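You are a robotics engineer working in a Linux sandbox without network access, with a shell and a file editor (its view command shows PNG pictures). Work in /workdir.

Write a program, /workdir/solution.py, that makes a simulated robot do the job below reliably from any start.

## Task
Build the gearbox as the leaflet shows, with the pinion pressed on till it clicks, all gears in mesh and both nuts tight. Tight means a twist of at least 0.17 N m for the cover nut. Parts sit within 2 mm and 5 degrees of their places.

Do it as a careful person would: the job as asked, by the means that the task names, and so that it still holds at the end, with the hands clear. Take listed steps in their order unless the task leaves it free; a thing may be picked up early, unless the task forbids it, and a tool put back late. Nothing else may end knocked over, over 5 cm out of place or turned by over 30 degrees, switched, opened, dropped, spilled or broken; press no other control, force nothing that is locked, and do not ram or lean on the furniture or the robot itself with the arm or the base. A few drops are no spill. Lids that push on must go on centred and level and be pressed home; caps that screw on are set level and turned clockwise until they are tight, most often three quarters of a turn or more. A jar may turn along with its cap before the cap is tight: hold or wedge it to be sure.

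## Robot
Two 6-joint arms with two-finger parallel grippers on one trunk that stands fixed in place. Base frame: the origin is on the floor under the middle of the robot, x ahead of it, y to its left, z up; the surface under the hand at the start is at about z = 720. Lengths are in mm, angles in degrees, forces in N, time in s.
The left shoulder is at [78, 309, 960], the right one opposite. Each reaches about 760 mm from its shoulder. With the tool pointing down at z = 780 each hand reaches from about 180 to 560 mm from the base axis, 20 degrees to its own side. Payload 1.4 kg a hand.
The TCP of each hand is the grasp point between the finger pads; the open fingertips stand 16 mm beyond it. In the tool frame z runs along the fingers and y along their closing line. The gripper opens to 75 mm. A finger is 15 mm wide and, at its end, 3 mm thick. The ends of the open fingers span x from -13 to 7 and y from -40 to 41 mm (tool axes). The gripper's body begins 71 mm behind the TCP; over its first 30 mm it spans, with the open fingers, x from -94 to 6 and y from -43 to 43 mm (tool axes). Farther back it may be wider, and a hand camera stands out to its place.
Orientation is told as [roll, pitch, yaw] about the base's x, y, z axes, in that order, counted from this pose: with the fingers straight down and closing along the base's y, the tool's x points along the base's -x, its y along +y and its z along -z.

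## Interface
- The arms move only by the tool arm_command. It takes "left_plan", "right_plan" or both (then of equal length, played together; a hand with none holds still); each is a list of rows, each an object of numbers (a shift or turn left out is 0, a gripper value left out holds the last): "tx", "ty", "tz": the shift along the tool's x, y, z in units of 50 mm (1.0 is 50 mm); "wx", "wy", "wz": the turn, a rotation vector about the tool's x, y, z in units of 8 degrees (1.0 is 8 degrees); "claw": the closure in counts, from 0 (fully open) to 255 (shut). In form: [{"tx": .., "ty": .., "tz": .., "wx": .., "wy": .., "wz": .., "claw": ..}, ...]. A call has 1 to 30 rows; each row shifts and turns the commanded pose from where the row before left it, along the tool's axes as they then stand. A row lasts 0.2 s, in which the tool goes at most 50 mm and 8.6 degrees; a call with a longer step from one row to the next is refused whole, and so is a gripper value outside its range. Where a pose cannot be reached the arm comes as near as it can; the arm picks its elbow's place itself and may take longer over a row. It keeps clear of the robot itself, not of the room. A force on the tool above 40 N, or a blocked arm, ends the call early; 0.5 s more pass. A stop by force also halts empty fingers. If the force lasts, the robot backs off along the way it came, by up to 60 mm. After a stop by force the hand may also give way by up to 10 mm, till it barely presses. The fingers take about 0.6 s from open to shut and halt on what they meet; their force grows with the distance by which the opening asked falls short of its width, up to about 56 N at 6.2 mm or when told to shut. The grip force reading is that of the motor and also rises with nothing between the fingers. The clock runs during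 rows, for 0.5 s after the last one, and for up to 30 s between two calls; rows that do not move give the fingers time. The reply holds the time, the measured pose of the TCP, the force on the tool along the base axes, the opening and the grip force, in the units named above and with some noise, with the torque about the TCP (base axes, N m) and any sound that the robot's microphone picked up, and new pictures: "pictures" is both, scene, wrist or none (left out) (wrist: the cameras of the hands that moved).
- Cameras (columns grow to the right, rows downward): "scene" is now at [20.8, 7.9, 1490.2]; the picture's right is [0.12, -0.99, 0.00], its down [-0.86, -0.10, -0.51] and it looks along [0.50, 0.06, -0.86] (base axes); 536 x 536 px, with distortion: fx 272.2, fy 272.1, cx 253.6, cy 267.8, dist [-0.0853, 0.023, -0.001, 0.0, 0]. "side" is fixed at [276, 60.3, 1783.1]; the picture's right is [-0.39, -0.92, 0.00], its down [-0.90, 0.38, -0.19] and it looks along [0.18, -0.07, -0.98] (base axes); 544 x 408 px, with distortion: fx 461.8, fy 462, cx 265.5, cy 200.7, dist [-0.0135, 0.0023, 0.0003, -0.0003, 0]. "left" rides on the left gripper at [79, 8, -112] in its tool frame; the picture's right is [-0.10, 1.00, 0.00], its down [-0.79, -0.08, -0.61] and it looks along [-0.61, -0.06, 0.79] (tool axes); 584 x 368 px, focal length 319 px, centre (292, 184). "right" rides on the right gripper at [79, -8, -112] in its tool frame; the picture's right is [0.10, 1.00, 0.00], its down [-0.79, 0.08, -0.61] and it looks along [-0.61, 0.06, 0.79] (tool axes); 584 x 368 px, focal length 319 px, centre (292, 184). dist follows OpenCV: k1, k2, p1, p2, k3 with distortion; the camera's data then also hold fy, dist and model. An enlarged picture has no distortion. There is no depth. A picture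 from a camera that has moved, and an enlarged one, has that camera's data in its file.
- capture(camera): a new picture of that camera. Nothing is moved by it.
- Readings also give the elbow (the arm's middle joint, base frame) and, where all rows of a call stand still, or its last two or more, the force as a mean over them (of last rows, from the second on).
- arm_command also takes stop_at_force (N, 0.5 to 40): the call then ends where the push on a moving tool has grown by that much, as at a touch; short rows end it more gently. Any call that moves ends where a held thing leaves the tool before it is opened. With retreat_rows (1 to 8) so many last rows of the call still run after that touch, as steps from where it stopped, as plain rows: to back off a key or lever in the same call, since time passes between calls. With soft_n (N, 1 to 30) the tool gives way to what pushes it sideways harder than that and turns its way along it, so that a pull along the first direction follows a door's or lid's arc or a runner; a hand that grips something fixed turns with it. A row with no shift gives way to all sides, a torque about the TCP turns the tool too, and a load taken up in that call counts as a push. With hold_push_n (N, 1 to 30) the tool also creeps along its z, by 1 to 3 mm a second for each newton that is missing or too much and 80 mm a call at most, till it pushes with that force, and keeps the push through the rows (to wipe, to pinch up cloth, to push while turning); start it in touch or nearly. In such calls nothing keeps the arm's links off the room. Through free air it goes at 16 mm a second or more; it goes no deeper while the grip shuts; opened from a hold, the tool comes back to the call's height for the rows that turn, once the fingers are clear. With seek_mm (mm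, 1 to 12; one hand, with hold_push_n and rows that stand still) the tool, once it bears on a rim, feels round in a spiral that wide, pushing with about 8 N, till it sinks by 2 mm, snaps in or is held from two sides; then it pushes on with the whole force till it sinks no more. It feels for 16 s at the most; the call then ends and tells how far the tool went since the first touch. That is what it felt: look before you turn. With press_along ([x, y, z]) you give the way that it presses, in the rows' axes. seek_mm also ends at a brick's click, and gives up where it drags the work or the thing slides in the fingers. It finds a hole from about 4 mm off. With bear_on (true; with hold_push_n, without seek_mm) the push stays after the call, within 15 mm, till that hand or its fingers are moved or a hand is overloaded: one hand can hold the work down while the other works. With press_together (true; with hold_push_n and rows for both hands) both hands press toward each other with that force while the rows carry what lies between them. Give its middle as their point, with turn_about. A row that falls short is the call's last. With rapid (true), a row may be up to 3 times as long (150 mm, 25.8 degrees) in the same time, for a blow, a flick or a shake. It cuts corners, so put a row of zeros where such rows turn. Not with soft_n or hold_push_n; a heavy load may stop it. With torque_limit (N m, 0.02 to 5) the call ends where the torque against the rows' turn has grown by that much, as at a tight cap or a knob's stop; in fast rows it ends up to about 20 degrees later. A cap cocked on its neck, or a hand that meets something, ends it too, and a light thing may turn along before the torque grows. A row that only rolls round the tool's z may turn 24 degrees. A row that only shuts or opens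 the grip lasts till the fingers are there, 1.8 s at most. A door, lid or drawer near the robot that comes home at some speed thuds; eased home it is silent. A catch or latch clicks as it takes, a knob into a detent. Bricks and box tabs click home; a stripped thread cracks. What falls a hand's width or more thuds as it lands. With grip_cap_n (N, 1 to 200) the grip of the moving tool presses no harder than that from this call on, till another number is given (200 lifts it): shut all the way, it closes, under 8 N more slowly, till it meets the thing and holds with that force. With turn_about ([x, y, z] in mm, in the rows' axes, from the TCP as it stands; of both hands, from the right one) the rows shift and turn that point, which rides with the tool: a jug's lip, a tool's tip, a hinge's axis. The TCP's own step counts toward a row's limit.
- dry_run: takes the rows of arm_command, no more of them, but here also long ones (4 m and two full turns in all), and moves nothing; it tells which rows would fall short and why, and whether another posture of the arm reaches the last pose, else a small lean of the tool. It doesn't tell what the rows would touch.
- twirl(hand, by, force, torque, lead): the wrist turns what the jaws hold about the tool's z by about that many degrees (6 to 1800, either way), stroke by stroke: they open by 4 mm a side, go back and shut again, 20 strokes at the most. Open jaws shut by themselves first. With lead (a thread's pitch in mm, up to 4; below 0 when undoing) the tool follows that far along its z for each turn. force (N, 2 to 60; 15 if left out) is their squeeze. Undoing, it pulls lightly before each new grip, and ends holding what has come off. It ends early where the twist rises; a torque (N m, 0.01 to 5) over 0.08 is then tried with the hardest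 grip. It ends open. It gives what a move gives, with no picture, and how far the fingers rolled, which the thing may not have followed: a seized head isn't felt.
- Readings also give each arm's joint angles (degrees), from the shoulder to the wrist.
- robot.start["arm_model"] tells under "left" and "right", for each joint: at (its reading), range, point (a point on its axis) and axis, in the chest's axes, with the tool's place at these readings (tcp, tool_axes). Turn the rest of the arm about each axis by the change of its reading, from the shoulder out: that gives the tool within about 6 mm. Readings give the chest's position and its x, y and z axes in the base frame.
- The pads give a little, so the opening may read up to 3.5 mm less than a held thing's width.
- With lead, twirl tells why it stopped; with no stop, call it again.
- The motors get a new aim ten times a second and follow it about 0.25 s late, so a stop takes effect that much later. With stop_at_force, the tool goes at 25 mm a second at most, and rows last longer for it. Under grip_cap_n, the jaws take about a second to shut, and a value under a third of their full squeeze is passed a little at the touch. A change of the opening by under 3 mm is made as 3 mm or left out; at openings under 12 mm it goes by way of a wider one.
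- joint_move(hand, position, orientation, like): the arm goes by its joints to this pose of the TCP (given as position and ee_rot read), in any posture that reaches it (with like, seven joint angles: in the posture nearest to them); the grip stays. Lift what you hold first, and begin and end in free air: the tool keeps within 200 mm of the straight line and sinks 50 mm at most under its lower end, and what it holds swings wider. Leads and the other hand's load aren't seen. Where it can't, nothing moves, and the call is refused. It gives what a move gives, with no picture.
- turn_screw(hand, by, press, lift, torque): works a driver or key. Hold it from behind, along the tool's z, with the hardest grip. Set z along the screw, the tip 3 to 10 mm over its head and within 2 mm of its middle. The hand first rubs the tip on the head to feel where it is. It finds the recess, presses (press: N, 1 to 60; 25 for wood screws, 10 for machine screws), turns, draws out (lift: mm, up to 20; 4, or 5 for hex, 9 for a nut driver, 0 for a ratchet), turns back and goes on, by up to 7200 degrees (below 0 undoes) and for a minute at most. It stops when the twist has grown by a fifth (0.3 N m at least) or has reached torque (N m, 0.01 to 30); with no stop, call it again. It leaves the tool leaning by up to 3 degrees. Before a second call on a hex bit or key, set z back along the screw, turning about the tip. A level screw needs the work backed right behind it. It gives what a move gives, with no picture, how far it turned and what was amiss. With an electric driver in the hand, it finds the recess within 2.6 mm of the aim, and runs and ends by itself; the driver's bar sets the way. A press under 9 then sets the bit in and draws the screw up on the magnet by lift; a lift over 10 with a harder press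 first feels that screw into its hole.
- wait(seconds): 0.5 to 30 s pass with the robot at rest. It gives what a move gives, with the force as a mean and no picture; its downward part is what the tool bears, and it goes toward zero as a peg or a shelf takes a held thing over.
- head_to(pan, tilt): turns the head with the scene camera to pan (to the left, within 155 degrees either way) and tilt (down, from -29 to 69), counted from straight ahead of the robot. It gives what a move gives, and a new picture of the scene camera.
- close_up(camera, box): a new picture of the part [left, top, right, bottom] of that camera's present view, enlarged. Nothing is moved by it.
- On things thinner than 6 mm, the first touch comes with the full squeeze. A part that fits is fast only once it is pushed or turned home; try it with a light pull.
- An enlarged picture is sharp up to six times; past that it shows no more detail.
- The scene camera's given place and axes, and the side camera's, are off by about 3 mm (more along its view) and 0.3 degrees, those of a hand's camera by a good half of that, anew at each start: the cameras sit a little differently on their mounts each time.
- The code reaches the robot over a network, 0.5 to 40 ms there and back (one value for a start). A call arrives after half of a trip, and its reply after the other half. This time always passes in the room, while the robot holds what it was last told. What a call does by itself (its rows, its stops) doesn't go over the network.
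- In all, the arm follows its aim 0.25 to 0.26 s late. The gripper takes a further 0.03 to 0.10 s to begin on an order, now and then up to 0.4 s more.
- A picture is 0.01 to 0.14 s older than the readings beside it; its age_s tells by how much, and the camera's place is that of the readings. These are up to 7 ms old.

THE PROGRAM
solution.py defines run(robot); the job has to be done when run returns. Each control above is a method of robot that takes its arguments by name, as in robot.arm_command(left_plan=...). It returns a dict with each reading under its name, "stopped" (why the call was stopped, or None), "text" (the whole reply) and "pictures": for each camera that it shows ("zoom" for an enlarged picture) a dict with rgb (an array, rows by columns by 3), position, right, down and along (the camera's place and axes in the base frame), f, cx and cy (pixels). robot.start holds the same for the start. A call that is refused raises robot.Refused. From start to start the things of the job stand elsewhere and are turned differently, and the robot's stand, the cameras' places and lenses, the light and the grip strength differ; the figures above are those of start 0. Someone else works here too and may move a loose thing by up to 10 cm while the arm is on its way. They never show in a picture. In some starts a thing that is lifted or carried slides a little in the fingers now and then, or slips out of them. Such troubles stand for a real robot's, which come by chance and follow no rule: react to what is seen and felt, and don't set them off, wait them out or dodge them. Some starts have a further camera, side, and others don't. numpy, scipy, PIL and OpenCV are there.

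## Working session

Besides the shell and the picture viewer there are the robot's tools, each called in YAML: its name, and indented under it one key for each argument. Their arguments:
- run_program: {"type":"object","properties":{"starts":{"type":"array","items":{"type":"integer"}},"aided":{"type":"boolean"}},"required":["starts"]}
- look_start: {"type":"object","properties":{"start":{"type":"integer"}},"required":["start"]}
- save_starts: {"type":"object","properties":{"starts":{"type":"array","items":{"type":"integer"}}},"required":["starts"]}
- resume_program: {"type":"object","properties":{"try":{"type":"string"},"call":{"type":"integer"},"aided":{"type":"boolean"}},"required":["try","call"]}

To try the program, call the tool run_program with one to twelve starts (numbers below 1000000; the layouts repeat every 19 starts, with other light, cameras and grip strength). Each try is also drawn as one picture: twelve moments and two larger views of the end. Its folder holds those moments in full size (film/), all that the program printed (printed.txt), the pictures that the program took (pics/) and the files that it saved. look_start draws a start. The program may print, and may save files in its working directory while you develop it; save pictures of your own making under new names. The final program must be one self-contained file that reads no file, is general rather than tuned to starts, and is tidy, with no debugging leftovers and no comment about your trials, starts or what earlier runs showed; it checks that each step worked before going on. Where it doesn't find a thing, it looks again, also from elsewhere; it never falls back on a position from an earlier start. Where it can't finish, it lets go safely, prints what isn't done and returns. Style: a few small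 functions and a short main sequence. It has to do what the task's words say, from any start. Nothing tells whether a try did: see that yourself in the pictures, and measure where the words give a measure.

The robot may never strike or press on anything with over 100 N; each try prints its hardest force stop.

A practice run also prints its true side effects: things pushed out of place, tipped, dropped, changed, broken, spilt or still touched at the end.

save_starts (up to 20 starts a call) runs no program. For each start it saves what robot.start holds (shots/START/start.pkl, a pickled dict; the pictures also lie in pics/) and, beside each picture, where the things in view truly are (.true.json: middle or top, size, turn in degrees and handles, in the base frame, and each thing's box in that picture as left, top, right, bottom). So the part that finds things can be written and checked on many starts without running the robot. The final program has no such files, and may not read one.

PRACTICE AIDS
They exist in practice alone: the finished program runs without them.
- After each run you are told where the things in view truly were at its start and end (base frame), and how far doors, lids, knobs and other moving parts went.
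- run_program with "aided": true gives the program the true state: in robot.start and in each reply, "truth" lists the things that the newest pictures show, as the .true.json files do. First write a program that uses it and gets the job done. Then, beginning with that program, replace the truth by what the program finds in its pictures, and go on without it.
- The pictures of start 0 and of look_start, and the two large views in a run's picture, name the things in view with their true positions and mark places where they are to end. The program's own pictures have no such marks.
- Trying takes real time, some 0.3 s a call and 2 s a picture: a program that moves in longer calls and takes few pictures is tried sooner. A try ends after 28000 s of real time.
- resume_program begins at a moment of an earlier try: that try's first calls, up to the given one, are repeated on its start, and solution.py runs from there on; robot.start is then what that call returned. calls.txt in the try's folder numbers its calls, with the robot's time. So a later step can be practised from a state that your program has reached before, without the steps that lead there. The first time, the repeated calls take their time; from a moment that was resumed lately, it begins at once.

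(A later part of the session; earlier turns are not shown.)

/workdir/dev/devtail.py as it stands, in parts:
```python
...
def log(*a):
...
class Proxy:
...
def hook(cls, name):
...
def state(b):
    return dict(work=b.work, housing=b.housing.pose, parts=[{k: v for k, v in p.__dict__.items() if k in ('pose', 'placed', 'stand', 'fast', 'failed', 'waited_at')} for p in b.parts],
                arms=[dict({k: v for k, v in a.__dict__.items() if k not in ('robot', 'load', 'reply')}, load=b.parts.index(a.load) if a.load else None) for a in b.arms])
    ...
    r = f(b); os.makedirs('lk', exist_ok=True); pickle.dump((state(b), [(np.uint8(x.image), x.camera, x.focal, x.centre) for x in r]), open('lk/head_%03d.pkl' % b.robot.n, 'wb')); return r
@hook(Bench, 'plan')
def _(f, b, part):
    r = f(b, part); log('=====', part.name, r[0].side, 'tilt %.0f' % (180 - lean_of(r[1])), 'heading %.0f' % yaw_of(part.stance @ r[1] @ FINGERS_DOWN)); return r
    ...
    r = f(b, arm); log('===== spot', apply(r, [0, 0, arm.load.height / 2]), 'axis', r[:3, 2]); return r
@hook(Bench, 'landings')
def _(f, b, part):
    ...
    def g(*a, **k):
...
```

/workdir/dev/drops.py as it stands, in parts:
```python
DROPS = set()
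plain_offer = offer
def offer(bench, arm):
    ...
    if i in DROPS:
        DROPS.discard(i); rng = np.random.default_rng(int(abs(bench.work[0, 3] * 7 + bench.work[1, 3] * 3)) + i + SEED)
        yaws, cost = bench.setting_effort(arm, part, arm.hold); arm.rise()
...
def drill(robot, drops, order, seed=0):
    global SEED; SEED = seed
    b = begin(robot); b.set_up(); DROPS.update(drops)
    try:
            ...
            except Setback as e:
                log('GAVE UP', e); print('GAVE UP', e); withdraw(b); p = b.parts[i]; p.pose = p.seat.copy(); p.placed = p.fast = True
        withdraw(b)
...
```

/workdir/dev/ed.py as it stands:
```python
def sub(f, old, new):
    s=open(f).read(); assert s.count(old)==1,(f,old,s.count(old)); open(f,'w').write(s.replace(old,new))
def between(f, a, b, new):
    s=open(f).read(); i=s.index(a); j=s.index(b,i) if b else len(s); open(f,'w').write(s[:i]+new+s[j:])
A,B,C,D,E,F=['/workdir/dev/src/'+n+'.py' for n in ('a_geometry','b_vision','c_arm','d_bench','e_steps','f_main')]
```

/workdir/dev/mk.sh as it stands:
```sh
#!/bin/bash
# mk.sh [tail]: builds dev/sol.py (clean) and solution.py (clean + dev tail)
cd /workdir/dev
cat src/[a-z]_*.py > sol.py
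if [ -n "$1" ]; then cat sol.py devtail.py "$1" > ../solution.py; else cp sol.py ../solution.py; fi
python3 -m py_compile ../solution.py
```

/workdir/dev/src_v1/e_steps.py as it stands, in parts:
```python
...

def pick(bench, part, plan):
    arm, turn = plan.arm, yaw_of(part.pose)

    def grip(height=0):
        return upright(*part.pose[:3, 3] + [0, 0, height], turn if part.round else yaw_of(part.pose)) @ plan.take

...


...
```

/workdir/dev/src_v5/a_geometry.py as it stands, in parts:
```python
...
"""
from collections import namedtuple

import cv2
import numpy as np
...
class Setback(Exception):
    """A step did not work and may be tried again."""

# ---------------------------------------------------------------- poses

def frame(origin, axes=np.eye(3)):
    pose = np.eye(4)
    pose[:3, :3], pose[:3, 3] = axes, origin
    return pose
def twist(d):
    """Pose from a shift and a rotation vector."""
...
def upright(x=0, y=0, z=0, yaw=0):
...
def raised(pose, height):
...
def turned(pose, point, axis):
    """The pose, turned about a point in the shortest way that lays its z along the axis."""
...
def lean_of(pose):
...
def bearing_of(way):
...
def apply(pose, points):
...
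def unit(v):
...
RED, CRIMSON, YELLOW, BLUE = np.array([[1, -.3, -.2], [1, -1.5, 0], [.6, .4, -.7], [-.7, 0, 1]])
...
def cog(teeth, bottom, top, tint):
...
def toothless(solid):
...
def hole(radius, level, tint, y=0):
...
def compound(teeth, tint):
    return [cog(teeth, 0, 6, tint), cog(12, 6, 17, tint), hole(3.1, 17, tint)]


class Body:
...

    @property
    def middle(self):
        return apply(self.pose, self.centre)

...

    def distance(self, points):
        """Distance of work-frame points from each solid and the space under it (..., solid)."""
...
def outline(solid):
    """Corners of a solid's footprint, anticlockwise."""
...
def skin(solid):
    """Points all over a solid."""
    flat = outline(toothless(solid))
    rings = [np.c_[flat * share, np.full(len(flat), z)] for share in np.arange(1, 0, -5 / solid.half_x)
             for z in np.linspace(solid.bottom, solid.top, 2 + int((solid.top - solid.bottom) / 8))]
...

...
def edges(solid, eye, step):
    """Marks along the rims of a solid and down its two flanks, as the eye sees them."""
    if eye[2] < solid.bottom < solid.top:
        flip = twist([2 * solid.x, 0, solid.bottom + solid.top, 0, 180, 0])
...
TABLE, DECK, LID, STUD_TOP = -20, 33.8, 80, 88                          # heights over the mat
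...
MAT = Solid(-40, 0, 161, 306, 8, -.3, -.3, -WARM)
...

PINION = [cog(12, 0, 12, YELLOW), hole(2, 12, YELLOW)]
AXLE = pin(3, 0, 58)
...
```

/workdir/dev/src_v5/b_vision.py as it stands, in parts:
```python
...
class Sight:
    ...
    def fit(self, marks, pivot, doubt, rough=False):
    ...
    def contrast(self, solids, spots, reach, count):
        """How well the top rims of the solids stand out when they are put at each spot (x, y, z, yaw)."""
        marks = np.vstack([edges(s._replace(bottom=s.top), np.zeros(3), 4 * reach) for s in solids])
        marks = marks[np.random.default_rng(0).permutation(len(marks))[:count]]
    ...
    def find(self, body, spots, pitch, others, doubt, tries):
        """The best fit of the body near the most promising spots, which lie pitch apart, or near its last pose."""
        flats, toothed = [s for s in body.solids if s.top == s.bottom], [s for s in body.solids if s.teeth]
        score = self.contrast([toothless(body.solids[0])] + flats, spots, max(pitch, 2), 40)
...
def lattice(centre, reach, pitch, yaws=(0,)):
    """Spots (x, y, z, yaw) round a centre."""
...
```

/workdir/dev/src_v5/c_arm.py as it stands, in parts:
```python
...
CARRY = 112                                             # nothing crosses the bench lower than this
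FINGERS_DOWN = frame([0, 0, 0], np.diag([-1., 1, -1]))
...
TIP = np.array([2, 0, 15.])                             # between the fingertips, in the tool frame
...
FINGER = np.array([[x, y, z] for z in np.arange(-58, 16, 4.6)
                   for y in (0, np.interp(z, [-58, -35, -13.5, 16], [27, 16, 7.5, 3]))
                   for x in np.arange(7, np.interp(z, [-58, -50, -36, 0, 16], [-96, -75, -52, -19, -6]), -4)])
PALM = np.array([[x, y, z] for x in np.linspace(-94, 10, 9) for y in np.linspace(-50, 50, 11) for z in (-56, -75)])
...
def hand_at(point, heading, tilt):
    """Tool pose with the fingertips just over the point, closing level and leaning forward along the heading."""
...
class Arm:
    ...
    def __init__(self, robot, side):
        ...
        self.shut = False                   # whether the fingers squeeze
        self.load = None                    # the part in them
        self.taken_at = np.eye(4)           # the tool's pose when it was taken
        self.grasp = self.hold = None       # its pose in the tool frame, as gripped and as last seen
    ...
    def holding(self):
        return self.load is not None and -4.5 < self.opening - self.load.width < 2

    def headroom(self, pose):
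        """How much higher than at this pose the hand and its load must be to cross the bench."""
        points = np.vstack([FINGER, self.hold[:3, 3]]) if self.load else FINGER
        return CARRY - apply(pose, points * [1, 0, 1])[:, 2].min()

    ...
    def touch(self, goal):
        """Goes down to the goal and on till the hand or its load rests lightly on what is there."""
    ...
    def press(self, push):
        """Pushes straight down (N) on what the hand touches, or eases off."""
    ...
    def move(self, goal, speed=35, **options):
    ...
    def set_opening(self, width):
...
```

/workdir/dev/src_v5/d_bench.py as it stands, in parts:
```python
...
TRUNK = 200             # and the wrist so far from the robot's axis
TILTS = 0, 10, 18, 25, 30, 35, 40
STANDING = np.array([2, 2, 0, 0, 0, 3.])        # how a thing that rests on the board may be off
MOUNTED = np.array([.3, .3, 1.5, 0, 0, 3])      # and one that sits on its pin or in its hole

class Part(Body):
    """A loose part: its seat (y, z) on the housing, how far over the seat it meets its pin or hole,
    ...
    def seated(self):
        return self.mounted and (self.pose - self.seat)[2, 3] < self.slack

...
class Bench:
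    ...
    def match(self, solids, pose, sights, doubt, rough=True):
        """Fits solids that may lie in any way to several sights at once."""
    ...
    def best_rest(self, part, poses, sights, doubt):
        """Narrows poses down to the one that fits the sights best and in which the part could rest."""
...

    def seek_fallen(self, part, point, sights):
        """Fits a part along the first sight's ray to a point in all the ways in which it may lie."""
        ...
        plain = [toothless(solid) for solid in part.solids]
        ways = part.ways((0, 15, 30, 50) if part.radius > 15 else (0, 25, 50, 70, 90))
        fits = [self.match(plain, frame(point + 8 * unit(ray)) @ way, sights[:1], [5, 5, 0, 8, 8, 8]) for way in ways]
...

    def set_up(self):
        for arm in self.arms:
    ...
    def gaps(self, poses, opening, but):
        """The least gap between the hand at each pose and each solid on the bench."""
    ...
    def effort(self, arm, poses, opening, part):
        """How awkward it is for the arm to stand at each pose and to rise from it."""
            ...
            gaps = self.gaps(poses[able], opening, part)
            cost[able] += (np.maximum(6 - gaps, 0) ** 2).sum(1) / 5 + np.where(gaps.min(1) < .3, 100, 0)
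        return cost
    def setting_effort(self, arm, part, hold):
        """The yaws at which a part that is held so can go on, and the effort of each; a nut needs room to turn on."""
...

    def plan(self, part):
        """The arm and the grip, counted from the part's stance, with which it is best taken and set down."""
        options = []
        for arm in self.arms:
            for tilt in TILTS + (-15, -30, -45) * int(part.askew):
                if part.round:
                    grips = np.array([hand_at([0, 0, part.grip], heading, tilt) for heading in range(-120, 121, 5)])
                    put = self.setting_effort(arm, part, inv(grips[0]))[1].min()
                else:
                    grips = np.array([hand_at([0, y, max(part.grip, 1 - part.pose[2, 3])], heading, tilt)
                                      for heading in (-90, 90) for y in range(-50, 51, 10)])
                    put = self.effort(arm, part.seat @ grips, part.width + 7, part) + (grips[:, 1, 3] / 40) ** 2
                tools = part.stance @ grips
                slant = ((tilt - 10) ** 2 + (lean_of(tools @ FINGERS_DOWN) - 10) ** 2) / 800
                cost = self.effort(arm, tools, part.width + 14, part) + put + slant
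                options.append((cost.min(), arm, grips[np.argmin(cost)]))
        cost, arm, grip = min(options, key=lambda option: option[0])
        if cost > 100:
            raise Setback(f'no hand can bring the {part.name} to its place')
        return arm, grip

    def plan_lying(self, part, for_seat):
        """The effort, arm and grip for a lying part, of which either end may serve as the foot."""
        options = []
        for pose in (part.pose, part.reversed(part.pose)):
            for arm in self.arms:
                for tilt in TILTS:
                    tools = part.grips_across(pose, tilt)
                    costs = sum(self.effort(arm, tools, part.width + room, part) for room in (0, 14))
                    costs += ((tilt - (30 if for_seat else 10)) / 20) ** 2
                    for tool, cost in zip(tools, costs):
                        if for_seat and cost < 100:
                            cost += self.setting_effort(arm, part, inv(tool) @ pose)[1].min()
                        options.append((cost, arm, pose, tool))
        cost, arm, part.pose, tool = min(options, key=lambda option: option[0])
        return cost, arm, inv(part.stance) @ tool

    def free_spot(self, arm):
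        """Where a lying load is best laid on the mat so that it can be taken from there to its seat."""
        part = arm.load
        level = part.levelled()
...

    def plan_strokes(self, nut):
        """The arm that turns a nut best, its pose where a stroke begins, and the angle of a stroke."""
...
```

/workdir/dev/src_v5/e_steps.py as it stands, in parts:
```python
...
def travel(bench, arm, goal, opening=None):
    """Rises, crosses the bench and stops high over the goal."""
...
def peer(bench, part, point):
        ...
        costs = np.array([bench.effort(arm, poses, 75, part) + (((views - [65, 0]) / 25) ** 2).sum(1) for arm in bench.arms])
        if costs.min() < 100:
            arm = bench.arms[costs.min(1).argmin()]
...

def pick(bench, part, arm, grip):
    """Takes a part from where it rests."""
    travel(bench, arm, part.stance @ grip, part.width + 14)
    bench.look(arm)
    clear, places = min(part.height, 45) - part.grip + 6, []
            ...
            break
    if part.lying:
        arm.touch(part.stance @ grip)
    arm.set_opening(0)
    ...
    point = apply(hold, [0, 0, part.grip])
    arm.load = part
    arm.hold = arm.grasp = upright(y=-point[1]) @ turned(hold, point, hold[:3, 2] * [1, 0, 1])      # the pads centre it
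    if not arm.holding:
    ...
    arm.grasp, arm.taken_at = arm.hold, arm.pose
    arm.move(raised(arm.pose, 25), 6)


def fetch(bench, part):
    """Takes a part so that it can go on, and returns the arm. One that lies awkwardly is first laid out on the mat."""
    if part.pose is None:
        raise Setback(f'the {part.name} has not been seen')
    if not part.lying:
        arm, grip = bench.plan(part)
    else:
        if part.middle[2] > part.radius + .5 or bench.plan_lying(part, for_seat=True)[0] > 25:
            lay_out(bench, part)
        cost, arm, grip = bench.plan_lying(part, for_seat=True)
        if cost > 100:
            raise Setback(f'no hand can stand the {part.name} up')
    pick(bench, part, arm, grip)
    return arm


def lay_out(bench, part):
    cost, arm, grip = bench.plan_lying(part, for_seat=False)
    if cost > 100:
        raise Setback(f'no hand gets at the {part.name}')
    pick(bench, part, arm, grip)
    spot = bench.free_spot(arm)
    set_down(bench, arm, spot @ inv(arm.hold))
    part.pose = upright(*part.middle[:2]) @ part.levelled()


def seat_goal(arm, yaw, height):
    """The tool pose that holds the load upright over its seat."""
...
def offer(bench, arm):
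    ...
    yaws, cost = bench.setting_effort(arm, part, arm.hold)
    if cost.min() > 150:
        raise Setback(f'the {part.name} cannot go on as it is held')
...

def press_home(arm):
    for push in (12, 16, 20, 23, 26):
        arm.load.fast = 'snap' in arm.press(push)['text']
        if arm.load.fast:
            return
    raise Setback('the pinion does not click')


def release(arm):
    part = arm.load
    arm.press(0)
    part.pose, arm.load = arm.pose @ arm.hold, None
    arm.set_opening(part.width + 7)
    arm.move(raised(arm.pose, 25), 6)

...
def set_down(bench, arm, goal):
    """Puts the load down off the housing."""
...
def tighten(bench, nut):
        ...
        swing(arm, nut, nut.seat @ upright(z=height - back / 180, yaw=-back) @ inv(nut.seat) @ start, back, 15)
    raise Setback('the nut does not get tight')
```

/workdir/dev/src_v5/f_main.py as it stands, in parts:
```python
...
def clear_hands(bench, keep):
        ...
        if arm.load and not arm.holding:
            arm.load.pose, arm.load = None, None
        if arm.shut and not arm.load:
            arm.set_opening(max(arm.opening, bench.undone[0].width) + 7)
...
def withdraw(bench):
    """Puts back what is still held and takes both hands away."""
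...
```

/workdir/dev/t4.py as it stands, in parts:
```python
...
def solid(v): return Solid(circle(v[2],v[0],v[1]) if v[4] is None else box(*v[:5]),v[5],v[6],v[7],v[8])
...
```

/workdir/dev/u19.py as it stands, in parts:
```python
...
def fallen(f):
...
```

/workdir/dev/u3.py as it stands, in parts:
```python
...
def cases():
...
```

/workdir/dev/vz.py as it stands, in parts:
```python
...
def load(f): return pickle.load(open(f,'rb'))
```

```bash
cd /workdir/dev; cat > e1.py <<'EOF'
from ed import *
# ---- models
sub(A, "    return [cog(teeth, 0, 6, tint), cog(12, 6, 17, tint), hole(3.1, 17, tint)]", "    return [cog(teeth, 0, 6, tint), cog(12, 6, 17, tint), hole(3.1, 17, tint), hole(3.1, 0, tint)]")
sub(A, "PINION = [cog(12, 0, 12, YELLOW), hole(2, 12, YELLOW)]", "PINION = [cog(12, 0, 12, YELLOW), hole(2, 12, YELLOW), hole(2, 0, YELLOW)]")
sub(A, "    if eye[2] < solid.bottom < solid.top:", "    if eye[2] < solid.bottom:")
sub(A, "    flat = outline(toothless(solid))\n", "    flat = outline(solid._replace(teeth=0))\n")
sub(B, "flats, toothed = [s for s in body.solids if s.top == s.bottom], [s for s in body.solids if s.teeth]", "flats, toothed = [s for s in body.solids if s.top == s.bottom != 0], [s for s in body.solids if s.teeth]")
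sub(B, "edges(s._replace(bottom=s.top), np.zeros(3), 4 * reach)", "edges(s._replace(bottom=s.top), np.array([0, 0, 1000]), 4 * reach)")
# ---- arm
sub(C, "        self.load = None                    # the part in them\n", "        self.load, self.span = None, 0      # the part in them, and its width between the pads\n")
sub(C, "-4.5 < self.opening - self.load.width < 2", "-4.5 < self.opening - self.span < 2")
sub(C, """        points = np.vstack([FINGER, self.hold[:3, 3]]) if self.load else FINGER
        return CARRY - apply(pose, points * [1, 0, 1])[:, 2].min()""", """        points = np.vstack([FINGER, apply(self.hold, self.load.skin)]) if self.load else FINGER
        return CARRY - apply(pose, points * [1, 0, 1])[:, 2].min()""")
# ---- parts
between(D, "class Part(Body):", "    @property\n    def racked", '''Plan = namedtuple('Plan', 'cost arm grip width room')      # the grip is a tool pose, counted from the part's stance


def cheapest(plans):
    return min(plans, key=lambda plan: plan.cost)


class Part(Body):
    """A loose part: its seat (y, z) on the housing, how far over the seat it meets its pin or hole,
    the height and width at which it is gripped, and how high its foot stands on the board."""

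    def __init__(self, name, solids, seat, entry, grip, width, stand=0):
        super().__init__(name, solids)
        self.seat, self.entry, self.grip, self.width, self.stand = upright(0, *seat), entry, grip, width, stand
        self.skin = np.vstack([skin(solid) for solid in solids if solid.top > solid.bottom])
        self.slim = self.height > 2.5 * self.radius
        self.rest = 90 if self.slim else np.degrees(np.arctan(solids[0].bottom / self.radius))      # its lean on the bare mat
        self.slack = {'axle': 6, 'pillar': 6, 'nut': entry}.get(name, 3)     # seen higher over its seat, it is not on
        self.placed = self.fallen = False
        self.fast = name not in ('pinion', 'nut')       # these two must first click or be tightened
        self.up = UP            # and look alike from both faces, so this keeps track of where their top points
        self.failed = []        # headings at which a hand has tried in vain
        self.before = []        # the head's sights when it last stood waiting
        self.waited_at = None

    @property
    def stance(self):
        """The pose, less a round part's turn about its own axis."""
        origin, axis = self.pose[:3, 3], self.pose[:3, 2]
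        return turned(frame(origin), origin, axis) if self.round and lean_of(self.pose) < 155 else self.pose

    @property
    def askew(self):
        return lean_of(self.pose) > 3

    @property
    def inverted(self):
        return not self.fast and self.pose[:3, 2] @ self.up < 0

    @property
    def lying(self):
        return lean_of(self.pose) > (55 if self.slim else 40) or self.inverted

    def reversed(self, pose):
        return pose @ twist([*2 * self.centre, 180, 0, 0])

    def ways(self, leans):
        """Poses round the origin in which the part may have come to rest."""
        if self.round:
            ways = [upright(yaw=yaw) @ twist([0, 0, 0, lean, 0, 0]) for lean in leans for yaw in range(0, 360 if lean % 180 else 1, 20)]
        else:
            ways = [upright(yaw=yaw) @ upright(y=y) for yaw in range(0, 360, 8) for y in range(-60, 61, 15)]
        return [way @ frame(-self.centre) for way in ways]

    def topple(self):
        """Lets the part, which just touches the mat, fall over into the nearest way of resting."""
        lean, points = np.radians(self.rest if lean_of(self.pose) < 60 else 90), apply(self.pose, self.skin)
        self.up = self.pose[:3, 2]
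        pose = turned(self.pose, points[np.argmin(points[:, 2])], np.r_[np.sin(lean) * unit(self.up[:2]), np.cos(lean)])
        self.pose = raised(pose, -apply(pose, self.skin)[:, 2].min())

    def grips_across(self, pose, tilt, shares):
        """Tool poses for taking the part where it lies at a pose, with the hand heading for its foot."""
        middle = apply(pose, self.centre)
        points = middle + np.outer(np.subtract(shares, .5) * self.height if self.slim else 0, pose[:3, 2])
        depth = self.radius if self.slim else min(middle[2] - apply(pose, self.skin)[:, 2].min(), 9)
        headings = bearing_of(-pose[:3, 2]) + np.arange(0, 180 if abs(pose[2, 2]) > .97 else 1, 15)
        return np.array([hand_at(point - (depth - 1) * UP, heading, tilt) for point in points for heading in headings])

''')
sub(D, "        return self.mounted and (self.pose - self.seat)[2, 3] < self.slack", "        return self.mounted and not self.inverted and (self.pose - self.seat)[2, 3] < self.slack")
sub(A, "# ---------------------------------------------------------------- poses\n", "# ---------------------------------------------------------------- poses\n\nUP = np.array([0, 0, 1.])\n\n")
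sub(B, "np.array([0, 0, 1000])", "1000 * UP")
sub(D, "ways = part.ways((0, 15, 30, 50) if part.radius > 15 else (0, 25, 50, 70, 90))", "ways = part.ways((0, 15, 30, 55, 90, 115, 135, 180) if part.radius > 15 else (0, 25, 50, 70, 90))")
between(D, "    def plan(self, part):", "    def plan_strokes", '''    def plan(self, part):
        """How a standing part is best taken for its seat."""
        plans = []
        for arm in self.arms:
            for tilt in TILTS + BACK_TILTS * int(part.askew):
                if part.round:
                    grips = np.array([hand_at([0, 0, part.grip], heading, tilt) for heading in range(-120, 121, 5)])
                    put = self.setting_effort(arm, part, inv(grips[0]))[1].min()
                else:
                    grips = np.array([hand_at([0, y, max(part.grip, 1 - part.pose[2, 3])], heading, tilt)
                                      for heading in (-90, 90) for y in range(-50, 51, 10)])
                    put = self.effort(arm, part.seat @ grips, part.width + 7, part) + (grips[:, 1, 3] / 40) ** 2
                tools = part.stance @ grips
                slant = ((tilt - 10) ** 2 + (lean_of(tools @ FINGERS_DOWN) - 10) ** 2) / 800
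                costs = self.effort(arm, tools, part.width + 14, part) + put + slant
                plans.append(Plan(costs.min(), arm, grips[np.argmin(costs)], part.width, 14))
        return cheapest(plans)

    def plan_lying(self, part):
        """How a rod that lies on the mat is best taken for its seat; either end may serve as its foot."""
        options = []
        for pose, arm, tilt in product((part.pose, part.reversed(part.pose)), self.arms, TILTS):
            tools = part.grips_across(pose, tilt, (.5, .62, .74))
            costs = sum(self.effort(arm, tools, part.width + room, part) for room in (0, 14)) + ((tilt - 30) / 20) ** 2
            for tool, cost in zip(tools, costs):
                put = self.setting_effort(arm, part, inv(tool) @ pose)[1].min() if cost < AWKWARD else 0
                options.append((cost + put, arm, pose, tool))
        cost, arm, part.pose, tool = min(options, key=lambda option: option[0])
        return Plan(cost, arm, inv(part.stance) @ tool, part.width, 14)

    def plan_laying_out(self, part):
        """How a part is best taken from wherever it lies, so that the hand can turn it the right way up."""
        plans, width = [], 2 * part.radius
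        top = part.pose[:3, 2] * (-1 if part.inverted else 1)
        for pose, arm, tilt in product((part.pose, part.reversed(part.pose)), self.arms, TILTS + BACK_TILTS):
            tools = part.grips_across(pose, tilt, np.linspace(.1, .9, 9))
            left_over = np.maximum(np.degrees(np.arccos(np.clip(-tools[:, :3, 2] @ top, -1, 1))) - part.rest - TILTS[-1], 0)
            off_centre = norm((tools @ frame(TIP))[:, :2, 3] - part.middle[:2], axis=1)
            costs = self.effort(arm, tools, width, part) + ((tilt - 10) / 20) ** 2 + left_over / 4 + off_centre / 8
            for room in (6, 14):
                total = costs + self.effort(arm, tools, width + room, part) + 14 - room
                plans.append(Plan(total.min(), arm, inv(part.stance) @ tools[np.argmin(total)], width, room))
        return cheapest(plans)

    def free_spot(self, arm):
        """The tool pose that lays the load on the mat as nearly at rest as can be, where it is easy to take again."""
        part, tools = arm.load, []
        for tilt in range(-50, TILTS[-1] + 1):
            tool = hand_at([0, 0, 0], 0, tilt)
            tools.append(raised(tool, -apply(tool @ arm.hold, part.skin)[:, 2].min()))
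        tool = min(tools, key=lambda tool: abs(lean_of(tool @ arm.hold) - part.rest) + 100 * (apply(tool, PALM)[:, 2].min() < 5))
        spots = np.array([upright(*spot) for spot in lattice([MAT.x, 0, 0], [120, 210], 30, range(0, 360, 30))])
        points = apply(tool @ arm.hold, part.skin[::7])
        for body in self.bodies:
            if body is not part:
                spots = spots[[body.distance(apply(spot, points))[:, body.sizes[:, 6] > 0].min() > 10 for spot in spots]]
        seated = hand_at(.74 * part.height * UP, 0, -55) if part.slim else hand_at(part.grip * UP, 0, 20)
        later = [self.effort(other, spots @ hand_at(UP, 0, 35), part.width + 14, part)
                 + self.setting_effort(other, part, inv(seated))[1].min() for other in self.arms]
        costs = self.effort(arm, raised(spots @ tool, 3), arm.span + 7, part) + np.minimum(np.min(later, 0), AWKWARD)
        return spots[np.argmin(costs)] @ tool

''')
sub(D, "TILTS = 0, 10, 18, 25, 30, 35, 40\n", "TILTS, BACK_TILTS = (0, 10, 18, 25, 30, 35, 40), (-15, -30, -45)\nAWKWARD, BLOCKED = 25, 100      # efforts\n")
sub(D, "np.where(gaps.min(1) < .3, 100, 0)", "BLOCKED * (gaps.min(1) < .3)")
sub(A, "from collections import namedtuple\n", "from collections import namedtuple\nfrom itertools import product\n")
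# ---- steps
sub(E, "        if costs.min() < 100:", "        if costs.min() < BLOCKED:")
sub(E, '''def pick(bench, part, arm, grip):
    """Takes a part from where it rests."""
    travel(bench, arm, part.stance @ grip, part.width + 14)
''', '''def pick(bench, part, plan):
    """Takes a part from where it rests, and returns the arm."""
    arm, grip = plan.arm, plan.grip
    travel(bench, arm, part.stance @ grip, plan.width + plan.room)
''')
sub(E, "    if part.lying:\n        arm.touch(part.stance @ grip)", "    if part.slim and part.lying:\n        arm.touch(part.stance @ grip)")
sub(E, "    arm.load = part\n", "    arm.load, arm.span = part, plan.width\n")
between(E, "    arm.move(raised(arm.pose, 25), 6)\n\n\ndef fetch", "def seat_goal", '''    arm.move(raised(arm.pose, 25), 6)
    return arm


def fetch(bench, part):
    """Takes a part so that it can go on, and returns the arm. One that lies awkwardly is first laid out on the mat."""
    if part.pose is None:
        raise Setback(f'the {part.name} has not been seen')
    for laid_out in range(3):
        if not part.lying or part.slim and part.middle[2] < part.radius + .5:
            plan = bench.plan_lying(part) if part.lying else bench.plan(part)
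            if plan.cost < (AWKWARD if part.lying and not laid_out else BLOCKED):
                return pick(bench, part, plan)
        if part.round and laid_out < 2:
            lay_out(bench, part)
    raise Setback(f'no hand can bring the {part.name} to its place')


def lay_out(bench, part):
    plan, inverted = bench.plan_laying_out(part), part.inverted
    if plan.cost > BLOCKED:
        raise Setback(f'no hand gets at the {part.name}')
    arm = pick(bench, part, plan)
    if inverted:
        arm.hold = arm.grasp = part.reversed(arm.hold)
    set_down(bench, arm, bench.free_spot(arm))
    part.topple()


''')
sub(E, "    if cost.min() > 150:", "    if cost.min() > 1.5 * BLOCKED:")
between(E, "def press_home(arm):", "def release", '''def press_home(arm):
    """Presses the pinion harder and harder; tells whether it has clicked."""
    return any('snap' in arm.press(push)['text'] for push in (12, 16, 20, 23, 26))


def will_not_fasten(part):
    """The setback of a pinion or nut that stays loose; after a fall, that means it is upside down."""
    part.up = -UP if part.fallen else UP
    return Setback(f'the {part.name} does not get fast')


''')
sub(E, "    arm.set_opening(part.width + 7)\n    arm.move(raised(arm.pose, 25), 6)", "    arm.set_opening(arm.span + 7)\n    arm.move(raised(arm.pose, 25), 6)")
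sub(E, '''        press_home(arm)
    release(arm)
''', '''        part.fast = press_home(arm)
    release(arm)
    if part.name == 'pinion' and not part.fast:
        raise will_not_fasten(part)
''')
sub(E, "    raise Setback('the nut does not get tight')\n", "    raise will_not_fasten(nut)\n")
sub(F, "            arm.load.pose, arm.load = None, None\n", "            arm.load.pose, arm.load.fallen, arm.load.up, arm.load = None, True, UP, None\n")
EOF
python3 e1.py
python3 - <<'EOF'
from ed import *
T='/workdir/dev/devtail.py'
between(T, "@hook(Bench, 'plan')\n", "@hook(Bench, 'landings')", '''def planned(f, b, part):
    r = f(b, part); t = part.stance @ r.grip; log('=====', f.__name__, part.name, 'cost %.1f' % r.cost, r.arm.side, 'tilt %.0f' % np.degrees(np.arctan2(-t[2, 0], -t[2, 2])), 'heading %.0f' % (bearing_of(t[:3, 1]) - 90), 'at', apply(r.grip, TIP), 'room', r.room, 'lean %.0f' % lean_of(part.pose), 'INV' * int(part.inverted)); return r
for n_ in ('plan', 'plan_lying', 'plan_laying_out'): hook(Bench, n_)(planned)
@hook(Bench, 'free_spot')
def _(f, b, arm):
    t = f(b, arm); log('===== spot', apply(t, TIP), 'tilt %.0f' % np.degrees(np.arctan2(-t[2, 0], -t[2, 2])), 'heading %.0f' % (bearing_of(t[:3, 1]) - 90), 'lean %.0f' % lean_of(t @ arm.hold)); return t
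''')
sub(T, "('pose', 'placed', 'stand', 'fast', 'failed', 'waited_at')", "('pose', 'placed', 'stand', 'fast', 'failed', 'waited_at', 'up', 'fallen')")
EOF
./mk.sh; cat u3.py | head -30; cat v2.py | head -20
```

```text
import sys,time,glob; sys.path.insert(0,'/workdir/dev')
from lk import *
from vz import load
np.set_printoptions(precision=1,suppress=True,linewidth=160)
PL=[(65,170),(-125,100),(-125,55),(-125,10),(-25,-175),(55,255),(-30,190),(60,-255),(-45,262),(-45,-262),(-135,-175),(-135,255),(-135,195)]
def head(f):
    d=f.split('/lk/')[0]; b=Bench(types.SimpleNamespace(start=load(d+'/st/start.pkl'))); st,S=load(f); b.work=st['work']
    for p,x in zip(b.parts,st['parts']): p.__dict__.update(x)
    return b,[Sight(dict(rgb=im,f=f,cx=c[0]+.5,cy=c[1]+.5),cam) for im,cam,f,c in S]
def cases():
    for s in (1,3,4,7,11,15):
        r=types.SimpleNamespace(start=load(f'../shots/{s}/start.pkl'));P=load(f'../runs/007_start{s}/head.pkl')
        r.close_up=lambda **k:dict(pictures=dict(zoom=P.pop(0)))
        b=Bench(r); b.find_board(); yield s,b,b.head_sights()
    for d in sorted(glob.glob('/workdir/runs/0[2-9]*')):
        f=sorted(glob.glob(d+'/lk/head_00*'))
        if f: yield (d[-11:],*head(f[0]))
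if __name__=='__main__':
  for s,b,S in cases():
    t=time.time(); b.park=lambda a:0; b.head_sights=lambda:S; b.survey(); out=[]
    for p,x in zip(b.parts,PL):
        if p.pose is None: out.append(p.name[:4]+' NONE'); continue
        tq=max(y.fit(y.marks(p,b.bodies),p.pose,STANDING*.2).quality for y in S); fq=0
        keep=p.pose; q=Part(p.name,p.solids,(0,0),0,0,0,p.stand)
        for y in S:
            spots,pitch=b.spots_for(q,y)
            if len(spots): fq=max(fq,y.find(q,spots,pitch,b.bodies,STANDING*pitch/2,4).quality)
        out.append('%s %.1f %.2f/%.2f'%(p.name[:3],norm(p.pose[:2,3]-x),tq,fq))
    print(s,round(time.time()-t),'|'.join(out),flush=True)
"""collects the looks at each kind of part"""
from lk import *
import re,glob,sys
def collect(name, runs='03[2-9]*'):
    out=[]
    for f in sorted(glob.glob('../runs/%s/dev.log'%runs)):
        run=f.split('/')[2]; n=None; cur=None
        for l in open(f):
            m=re.match(r'\[(\d+) \d+\] look',l)
            if m: n=int(m[1]); continue
            if l.startswith('['): n=None
            m=re.search(r'refind %s q([\d.]+) \[(.*?)\]'%name,l)
            if m and n and 'NOT THERE' not in l: out.append((run,n,'rest',np.array(m[2].split(),float)))
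            if '    hold' in l and n: out.append((run,n,'held',None))
    res=[]
    for run,n,kind,d in out:
        if kind=='held':
            st=pickle.load(open('../runs/%s/lk/%03d.pkl'%(run,n),'rb'))[5]
            ld=[a['load'] for a in st['arms'] if a['load'] is not None]
            if not ld or parts_list()[ld[0]].name!=name: continue
```

```bash
cd /workdir/dev; cat > v9.py <<'EOF'
from u19 import *
from multiprocessing import Pool
C=pickle.load(open('/tmp/cases.pkl','rb'))
def one(k):
    f,t,key=C[k]
    b,part,p,S,T=fallen(f); t0=time.time(); fit=b.seek_fallen(part,p,S); c=apply(fit.pose,[0,0,part.height/2]); t1=time.time()-t0
    out='%d %s q%.2f err %.0f lean %.0f true %.0f z %.0f (%.0fs)'%(k,part.name,fit.quality,norm(c[:2]-t[1:3]),lean_of(fit.pose),t[5],c[2],t1)
    if fit.quality>.35 and part.round and '-p' in sys.argv:
        part.pose=fit.pose; part.fallen=True
        for a in b.arms: a.load=None
        for it in range(3):
            t0=time.time()
            if not part.lying or part.slim and part.middle[2]<part.radius+.5:
                pl=b.plan_lying(part) if part.lying else b.plan(part); out+=' | plan %.0f'%pl.cost
                if pl.cost<(25 if part.lying and not it else 100): break
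            pl=b.plan_laying_out(part); tool=part.stance@pl.grip; tilt=lambda t: np.degrees(np.arctan2(-t[2,0],-t[2,2]))
            out+=' | out %.0f %s tilt %.0f room %d'%(pl.cost,pl.arm.side[0],tilt(tool),pl.room)
            if pl.cost>100: break
            a=pl.arm; a.hold=inv(tool)@part.pose; a.load=part; a.span=pl.width; g=b.free_spot(a); a.load=None; part.pose=g@a.hold
            out+=' -> %s tilt %.0f lean %.0f (%.0fs)'%(apply(g,TIP).round().astype(int),tilt(g),lean_of(part.pose),time.time()-t0); part.topple()
    return out
if __name__=='__main__':
    ks=[int(a) for a in sys.argv[1:] if a.isdigit()] or [k for k in range(len(C)) if C[k][2][0]!=10]
    with Pool(2) as P:
        for o in P.imap(one,ks): print(o,flush=True)
EOF
ls /tmp/cases.pkl; time OMP_NUM_THREADS=1 python3 v9.py -p
```

```text
/tmp/cases.pkl
0 pinion q0.62 err 0 lean 0 true 0 z 40 (12s) | plan 4
1 axle q0.62 err 0 lean 90 true 90 z 37 (6s) | out 12 l tilt 25 room 14 -> [ 80 210   4] tilt 25 lean 90 (3s) | plan 8
2 white gear q0.29 err 1 lean 91 true 61 z 28 (10s)
3 white gear q0.53 err 9 lean 122 true 60 z 18 (11s) | out 33 l tilt 35 room 14 -> [-70   0  17] tilt 40 lean 117 (3s) | out 15 l tilt 10 room 14 -> [-70   0  16] tilt 40 lean 60 (3s) | out 19 l tilt 25 room 14 -> [-70   0  18] tilt 40 lean 75 (3s)
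4 yellow gear q0.52 err 0 lean 179 true 180 z -11 (10s) | out inf l tilt 0 room 6
5 blue gear q0.62 err 1 lean 13 true 13 z 27 (12s) | plan 2
6 pillar q0.46 err 3 lean 90 true 90 z 7 (5s) | plan 11
8 nut q0.42 err 0 lean 42 true 180 z 79 (5s) | out 254 l tilt -15 room 14
9 nut q0.58 err 1 lean 37 true 143 z 11 (6s) | plan 338 | out 8 l tilt 30 room 14 -> [ -10 -180    5] tilt 40 lean 27 (6s) | plan 2
10 axle q0.66 err 0 lean 89 true 90 z 38 (5s) | out 4 l tilt 10 room 14 -> [ 80 120   3] tilt 11 lean 90 (3s) | plan 8
11 white gear q0.85 err 0 lean 138 true 137 z 13 (11s) | out 30 r tilt 18 room 14 -> [-100  150   16] tilt 40 lean 116 (4s) | out 8 l tilt 40 room 14 -> [80 60  7] tilt -37 lean 13 (2s) | plan 0
12 yellow gear q0.71 err 0 lean 15 true 16 z 15 (12s) | plan 1
13 blue gear q0.09 err 37 lean 83 true 127 z 11 (11s)
14 pillar q0.66 err 0 lean 90 true 90 z 7 (6s) | plan 9
16 nut q0.83 err 0 lean 18 true 18 z 88 (5s) | plan 2
17 nut q0.84 err 1 lean 9 true 9 z 87 (5s) | plan 2
18 pinion q0.62 err 1 lean 0 true 0 z 6 (11s) | plan 5
19 axle q0.48 err 2 lean 90 true 90 z 3 (6s) | plan 122 | out 12 l tilt -0 room 14 -> [-160  -30    2] tilt -0 lean 90 (4s) | plan 8
20 white gear q0.57 err 0 lean 112 true 111 z 54 (11s) | out 22 l tilt -0 room 14 -> [-160  -30   17] tilt -42 lean 70 (3s) | out 8 l tilt 40 room 14 -> [-160  150    7] tilt -37 lean 13 (2s) | plan 1
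21 white gear q0.56 err 30 lean 112 true 0 z 54 (10s) | out 22 l tilt -0 room 14 -> [-160  -30   17] tilt -42 lean 70 (3s) | out 8 l tilt 40 room 14 -> [-160  150    7] tilt -37 lean 13 (2s) | plan 1
22 yellow gear q0.52 err 0 lean 54 true 55 z 24 (11s) | out inf l tilt 0 room 6
23 yellow gear q0.47 err 1 lean 175 true 180 z 44 (10s) | out 28 l tilt 40 room 14 -> [-100  210   24] tilt -45 lean 95 (4s) | out 10 l tilt 35 room 14 -> [-160  150    9] tilt -38 lean 17 (2s) | plan 0
24 yellow gear q0.51 err 0 lean 61 true 63 z 25 (11s) | out inf l tilt 0 room 6
25 yellow gear q0.49 err 1 lean 64 true 65 z 25 (11s) | out inf l tilt 0 room 6
27 nut q0.83 err 0 lean 24 true 24 z 9 (6s) | plan 122 | out 6 l tilt 30 room 14 -> [-160   30    3] tilt 40 lean 14 (6s) | plan 3
28 pinion q0.75 err 0 lean 0 true 180 z 6 (13s) | plan 4
29 pinion q0.74 err 0 lean 0 true 180 z 6 (13s) | plan 5
30 pinion q0.73 err 0 lean 0 true 180 z 6 (13s) | plan 5
31 axle q0.70 err 1 lean 85 true 100 z 41 (5s) | out 7 r tilt 40 room 14 -> [-70 120   9] tilt 40 lean 85 (3s) | plan 9
32 white gear q0.73 err 3 lean 29 true 179 z 86 (11s) | plan 2
33 yellow gear q0.62 err 0 lean 141 true 141 z 12 (10s) | out 20 l tilt 25 room 14 -> [-160  150   22] tilt -44 lean 72 (3s) | out 5 r tilt 40 room 14 -> [ -70 -210    7] tilt -37 lean 13 (2s) | plan 1
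34 red gear q0.37 err 1 lean 146 true 12 z 12 (12s) | out 31 r tilt 0 room 14 -> [ -70 -150   20] tilt -43 lean 103 (3s) | out 9 r tilt 40 room 14 -> [ -70 -210    8] tilt -37 lean 13 (2s) | plan 1
35 blue gear q0.67 err 0 lean 33 true 33 z 24 (14s) | plan 3
36 pillar q0.70 err 0 lean 89 true 90 z 6 (7s) | plan 12
38 nut q0.78 err 3 lean 88 true 90 z 12 (6s) | out 6 l tilt 35 room 14 -> [-70 120   7] tilt -37 lean 16 (4s) | plan 5
39 nut q0.76 err 2 lean 87 true 90 z 12 (7s) | out 4 l tilt 35 room 14 -> [-70 120   6] tilt -37 lean 15 (4s) | plan 5
40 nut q0.75 err 2 lean 88 true 90 z 12 (7s) | out 4 l tilt 35 room 14 -> [-70 120   7] tilt -37 lean 16 (4s) | plan 5
41 nut q0.75 err 3 lean 87 true 90 z 11 (6s) | out 5 l tilt 35 room 14 -> [-70 120   6] tilt -37 lean 15 (4s) | plan 5
42 nut q0.83 err 0 lean 0 true 0 z 86 (5s) | plan 6
real	4m7.721s
user	8m5.901s
sys	0m2.261s
```

```bash
cd /workdir/dev; cat > e2.py <<'EOF'
from ed import *
between(D, "    def seek_fallen(self", "    def set_up", '''    def rest_on_ray(self, part, point, sights, leans):
        """Fits a part that leans about so along the first sight's ray to a point."""
        ray = unit(sights[0].camera[:3, 3] - point)
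        plain = [toothless(solid) for solid in part.solids]
        fits = [self.match(plain, frame(point + 8 * ray) @ way, sights[:1], [5, 5, 0, 8, 8, 8]) for way in part.ways(leans)]
        fits.sort(key=lambda fit: -fit.quality)
        poses = [frame(depth * ray) @ fit.pose for fit in fits[:14] for depth in range(-16, 33, 8)]
        return self.best_rest(part, poses, sights, [3, 3, 3, 8, 8, 8])

    def seek_fallen(self, part, point, sights):
        """Fits a part near a point in all the ways in which it may lie."""
        if part.radius < 15:
            ray = sights[0].camera[:3, 3] - point
            poses = [frame(point + (floor + height - point[2]) / ray[2] * ray) @ way for floor in (TABLE, 0, DECK, LID)
                     for lean, height in ((0, part.centre[2]), (90, part.radius)) for way in part.ways([lean])]
            fit, rare = self.best_rest(part, poses, sights, [7, 7, 0, 0, 0, 8]), (0, 25, 50, 70, 90)
        else:
            fit, rare = self.rest_on_ray(part, point, sights, (0, 15, 30, 50)), (90, 115, 135, 180)
        if part.round:
            other = self.rest_on_ray(part, point, sights, rare)
            fit = other if other.quality > fit.quality + .04 else fit
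        if part.radius < 15:
            fit = fit._replace(pose=min(fit.pose, part.reversed(fit.pose), key=lean_of))
        now, then = (self.match(part.solids, fit.pose, [sight], np.zeros(6), False).quality
                     for sight in (sights[0], part.before[self.sights.index(sights[0])]))
        return fit if then < .7 * now else fit._replace(quality=0)      # edges that were there before are not the part's

''')
sub(D, '''        """How a standing part is best taken for its seat."""
        plans = []
''', '''        """How a part is best taken for its seat."""
        if part.slim and part.lying:
            return self.plan_lying(part)
        plans, unsure = [], np.interp(lean_of(part.pose), [35, 45, 70, 75], [0, AWKWARD, AWKWARD, BLOCKED]) + BLOCKED * part.inverted
''')
sub(D, "part) + put + slant\n", "part) + put + slant + unsure\n")
sub(D, '''        """How a rod that lies on the mat is best taken''', '''        """How a lying rod is best taken''')
sub(D, "        return Plan(cost, arm, inv(part.stance) @ tool, part.width, 14)", "        return Plan(cost + AWKWARD * (part.middle[2] > part.radius + .5), arm, inv(part.stance) @ tool, part.width, 14)")
sub(D, "        return lean_of(self.pose) > (55 if self.slim else 40) or self.inverted", "        return self.slim and lean_of(self.pose) > 55")
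sub(D, "        if part.slim and part.lying:\n", "        if part.lying:\n")
sub(E, "    if part.slim and part.lying:\n", "    if part.lying:\n")
sub(D, '''        later = [self.effort(other, spots @ hand_at(UP, 0, 35), part.width + 14, part)
                 + self.setting_effort(other, part, inv(seated))[1].min() for other in self.arms]
        costs = self.effort(arm, raised(spots @ tool, 3), arm.span + 7, part) + np.minimum(np.min(later, 0), AWKWARD)
        return spots[np.argmin(costs)] @ tool
''', '''        foot = -(tool @ arm.hold)[:3, 2]
        again = hand_at(UP, 0 if part.slim or foot[2] < -.5 else bearing_of(foot), 35)
        later = [self.effort(other, spots @ again, part.width + 14, part) + self.setting_effort(other, part, inv(seated))[1].min()
                 for other in self.arms]
        costs = self.effort(arm, raised(spots @ tool, 3), arm.span + 7, part) + np.minimum(np.min(later, 0), AWKWARD)
        return spots[np.argmin(costs + norm(spots[:, :2, 3] - MAT[:2], axis=1) / 100)] @ tool
''')
between(E, "    for laid_out in range(3):", "    arm = pick(bench, part, plan)\n    if inverted", '''    for laid_out in range(3):
        plan = bench.plan(part)
        if plan.cost < (AWKWARD if part.round and part.askew and not laid_out else BLOCKED):
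            return pick(bench, part, plan)
        plan = cheapest([plan, bench.plan_laying_out(part)]) if part.round else plan
        if plan.cost >= BLOCKED:
            break
        lay_out(bench, part, plan)
    raise Setback(f'no hand can bring the {part.name} to its place')


def lay_out(bench, part, plan):
    """Takes a part to a free spot on the mat, and turns it toward its right way up in doing so."""
    inverted = part.inverted
''')
sub('/workdir/dev/devtail.py', "('plan', 'plan_lying', 'plan_laying_out')", "('plan', 'plan_laying_out')")
sub('/workdir/dev/v9.py', '''            if not part.lying or part.slim and part.middle[2]<part.radius+.5:
                pl=b.plan_lying(part) if part.lying else b.plan(part); out+=' | plan %.0f'%pl.cost
                if pl.cost<(25 if part.lying and not it else 100): break
            pl=b.plan_laying_out(part);''', '''            pl=b.plan(part); out+=' | plan %.0f'%pl.cost
            if pl.cost<(25 if part.askew and not it else 100): break
            pl=cheapest([pl,b.plan_laying_out(part)]);''')
EOF
python3 e2.py; ./mk.sh; time OMP_NUM_THREADS=1 python3 v9.py -p 1 2 3 5 11 12 19 20 22 23 24 31 32 33 34 35
```

```text
1 axle q0.62 err 0 lean 90 true 90 z 37 (7s) | plan 151 | out 12 l tilt 25 room 14 -> [-70 -30   4] tilt 25 lean 90 (4s) | plan 25
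2 white gear q0.65 err 0 lean 60 true 61 z 23 (25s) | plan 29 | out 4 l tilt 40 room 14 -> [-100  150    1] tilt -20 lean 0 (6s) | plan 1
3 white gear q0.69 err 0 lean 59 true 60 z 23 (23s) | plan 29 | out 3 l tilt 40 room 14 -> [-100  150    1] tilt -19 lean 0 (6s) | plan 1
5 blue gear q0.62 err 1 lean 13 true 13 z 27 (25s) | plan 2
11 white gear q0.85 err 0 lean 138 true 137 z 13 (24s) | plan inf | out 30 r tilt 18 room 14 -> [-70   0  16] tilt 40 lean 116 (6s) | plan 108 | out 7 l tilt 40 room 14 -> [80 60  7] tilt -37 lean 13 (5s) | plan 0
12 yellow gear q0.71 err 0 lean 15 true 16 z 15 (24s) | plan 1
19 axle q0.48 err 2 lean 90 true 90 z 3 (7s) | plan 122 | out 12 l tilt -0 room 14 -> [-70  30   2] tilt -0 lean 90 (5s) | plan 9
20 white gear q0.57 err 0 lean 112 true 111 z 54 (22s) | plan inf | out 22 l tilt -0 room 14 -> [-160  -30   17] tilt -42 lean 70 (5s) | plan 110 | out 8 l tilt 40 room 14 -> [-160  150    7] tilt -37 lean 13 (4s) | plan 1
22 yellow gear q0.53 err 0 lean 57 true 55 z 25 (23s) | plan 28 | out 28 l tilt -21 room 14 -> [-70 -90  12] tilt 35 lean 0 (5s) | plan 0
23 yellow gear q0.47 err 1 lean 175 true 180 z 44 (23s) | plan inf | out 28 l tilt 40 room 14 -> [-100  210   24] tilt -45 lean 95 (8s) | plan 310 | out 10 l tilt 35 room 14 -> [-160  150    9] tilt -38 lean 17 (4s) | plan 0
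24 yellow gear q0.51 err 0 lean 61 true 63 z 25 (26s) | plan 28 | out 28 l tilt -26 room 14 -> [-70 -90  12] tilt 35 lean 0 (5s) | plan 0
31 axle q0.70 err 1 lean 85 true 100 z 41 (7s) | plan 31 | out 7 r tilt 40 room 14 -> [-100  -30    9] tilt 40 lean 85 (4s) | plan 10
32 white gear q0.73 err 3 lean 29 true 179 z 86 (26s) | plan 2
33 yellow gear q0.62 err 0 lean 141 true 141 z 12 (26s) | plan 3389 | out 20 l tilt 25 room 14 -> [-160  150   22] tilt -44 lean 72 (5s) | plan 106 | out 5 r tilt 40 room 14 -> [ -70 -210    7] tilt -37 lean 13 (4s) | plan 1
34 red gear q0.76 err 0 lean 13 true 12 z 14 (26s) | plan 1
35 blue gear q0.67 err 0 lean 33 true 33 z 24 (26s) | plan 3
real	3m53.028s
user	6m54.768s
sys	0m1.154s
```

```bash
cd /workdir/dev; python3 - <<'EOF'
from ed import *
P='/workdir/dev/drops.py'
sub(P,"DROPS = set()","DROPS = []")
sub(P,"DROPS.discard(i); rng = np.random.default_rng(int(abs(bench.work[0, 3] * 7 + bench.work[1, 3] * 3)) + i + SEED)","DROPS.remove(i); rng = np.random.default_rng(int(abs(bench.work[0, 3] * 7 + bench.work[1, 3] * 3)) + i + SEED + 100 * len(DROPS))")
sub(P,"DROPS.update(drops)","DROPS.extend(drops)")
sub(P,"withdraw(b); p = b.parts[i]; p.pose","withdraw(b); [setattr(a, 'load', None) for a in b.arms]; p = b.parts[i]; p.pose")
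EOF
(cat drops.py; echo "def run(robot): drill(robot, [0,0,0,1,2,3], range(4), 2)") > x10.py; ./mk.sh x10.py
```

```text
(no output)
```

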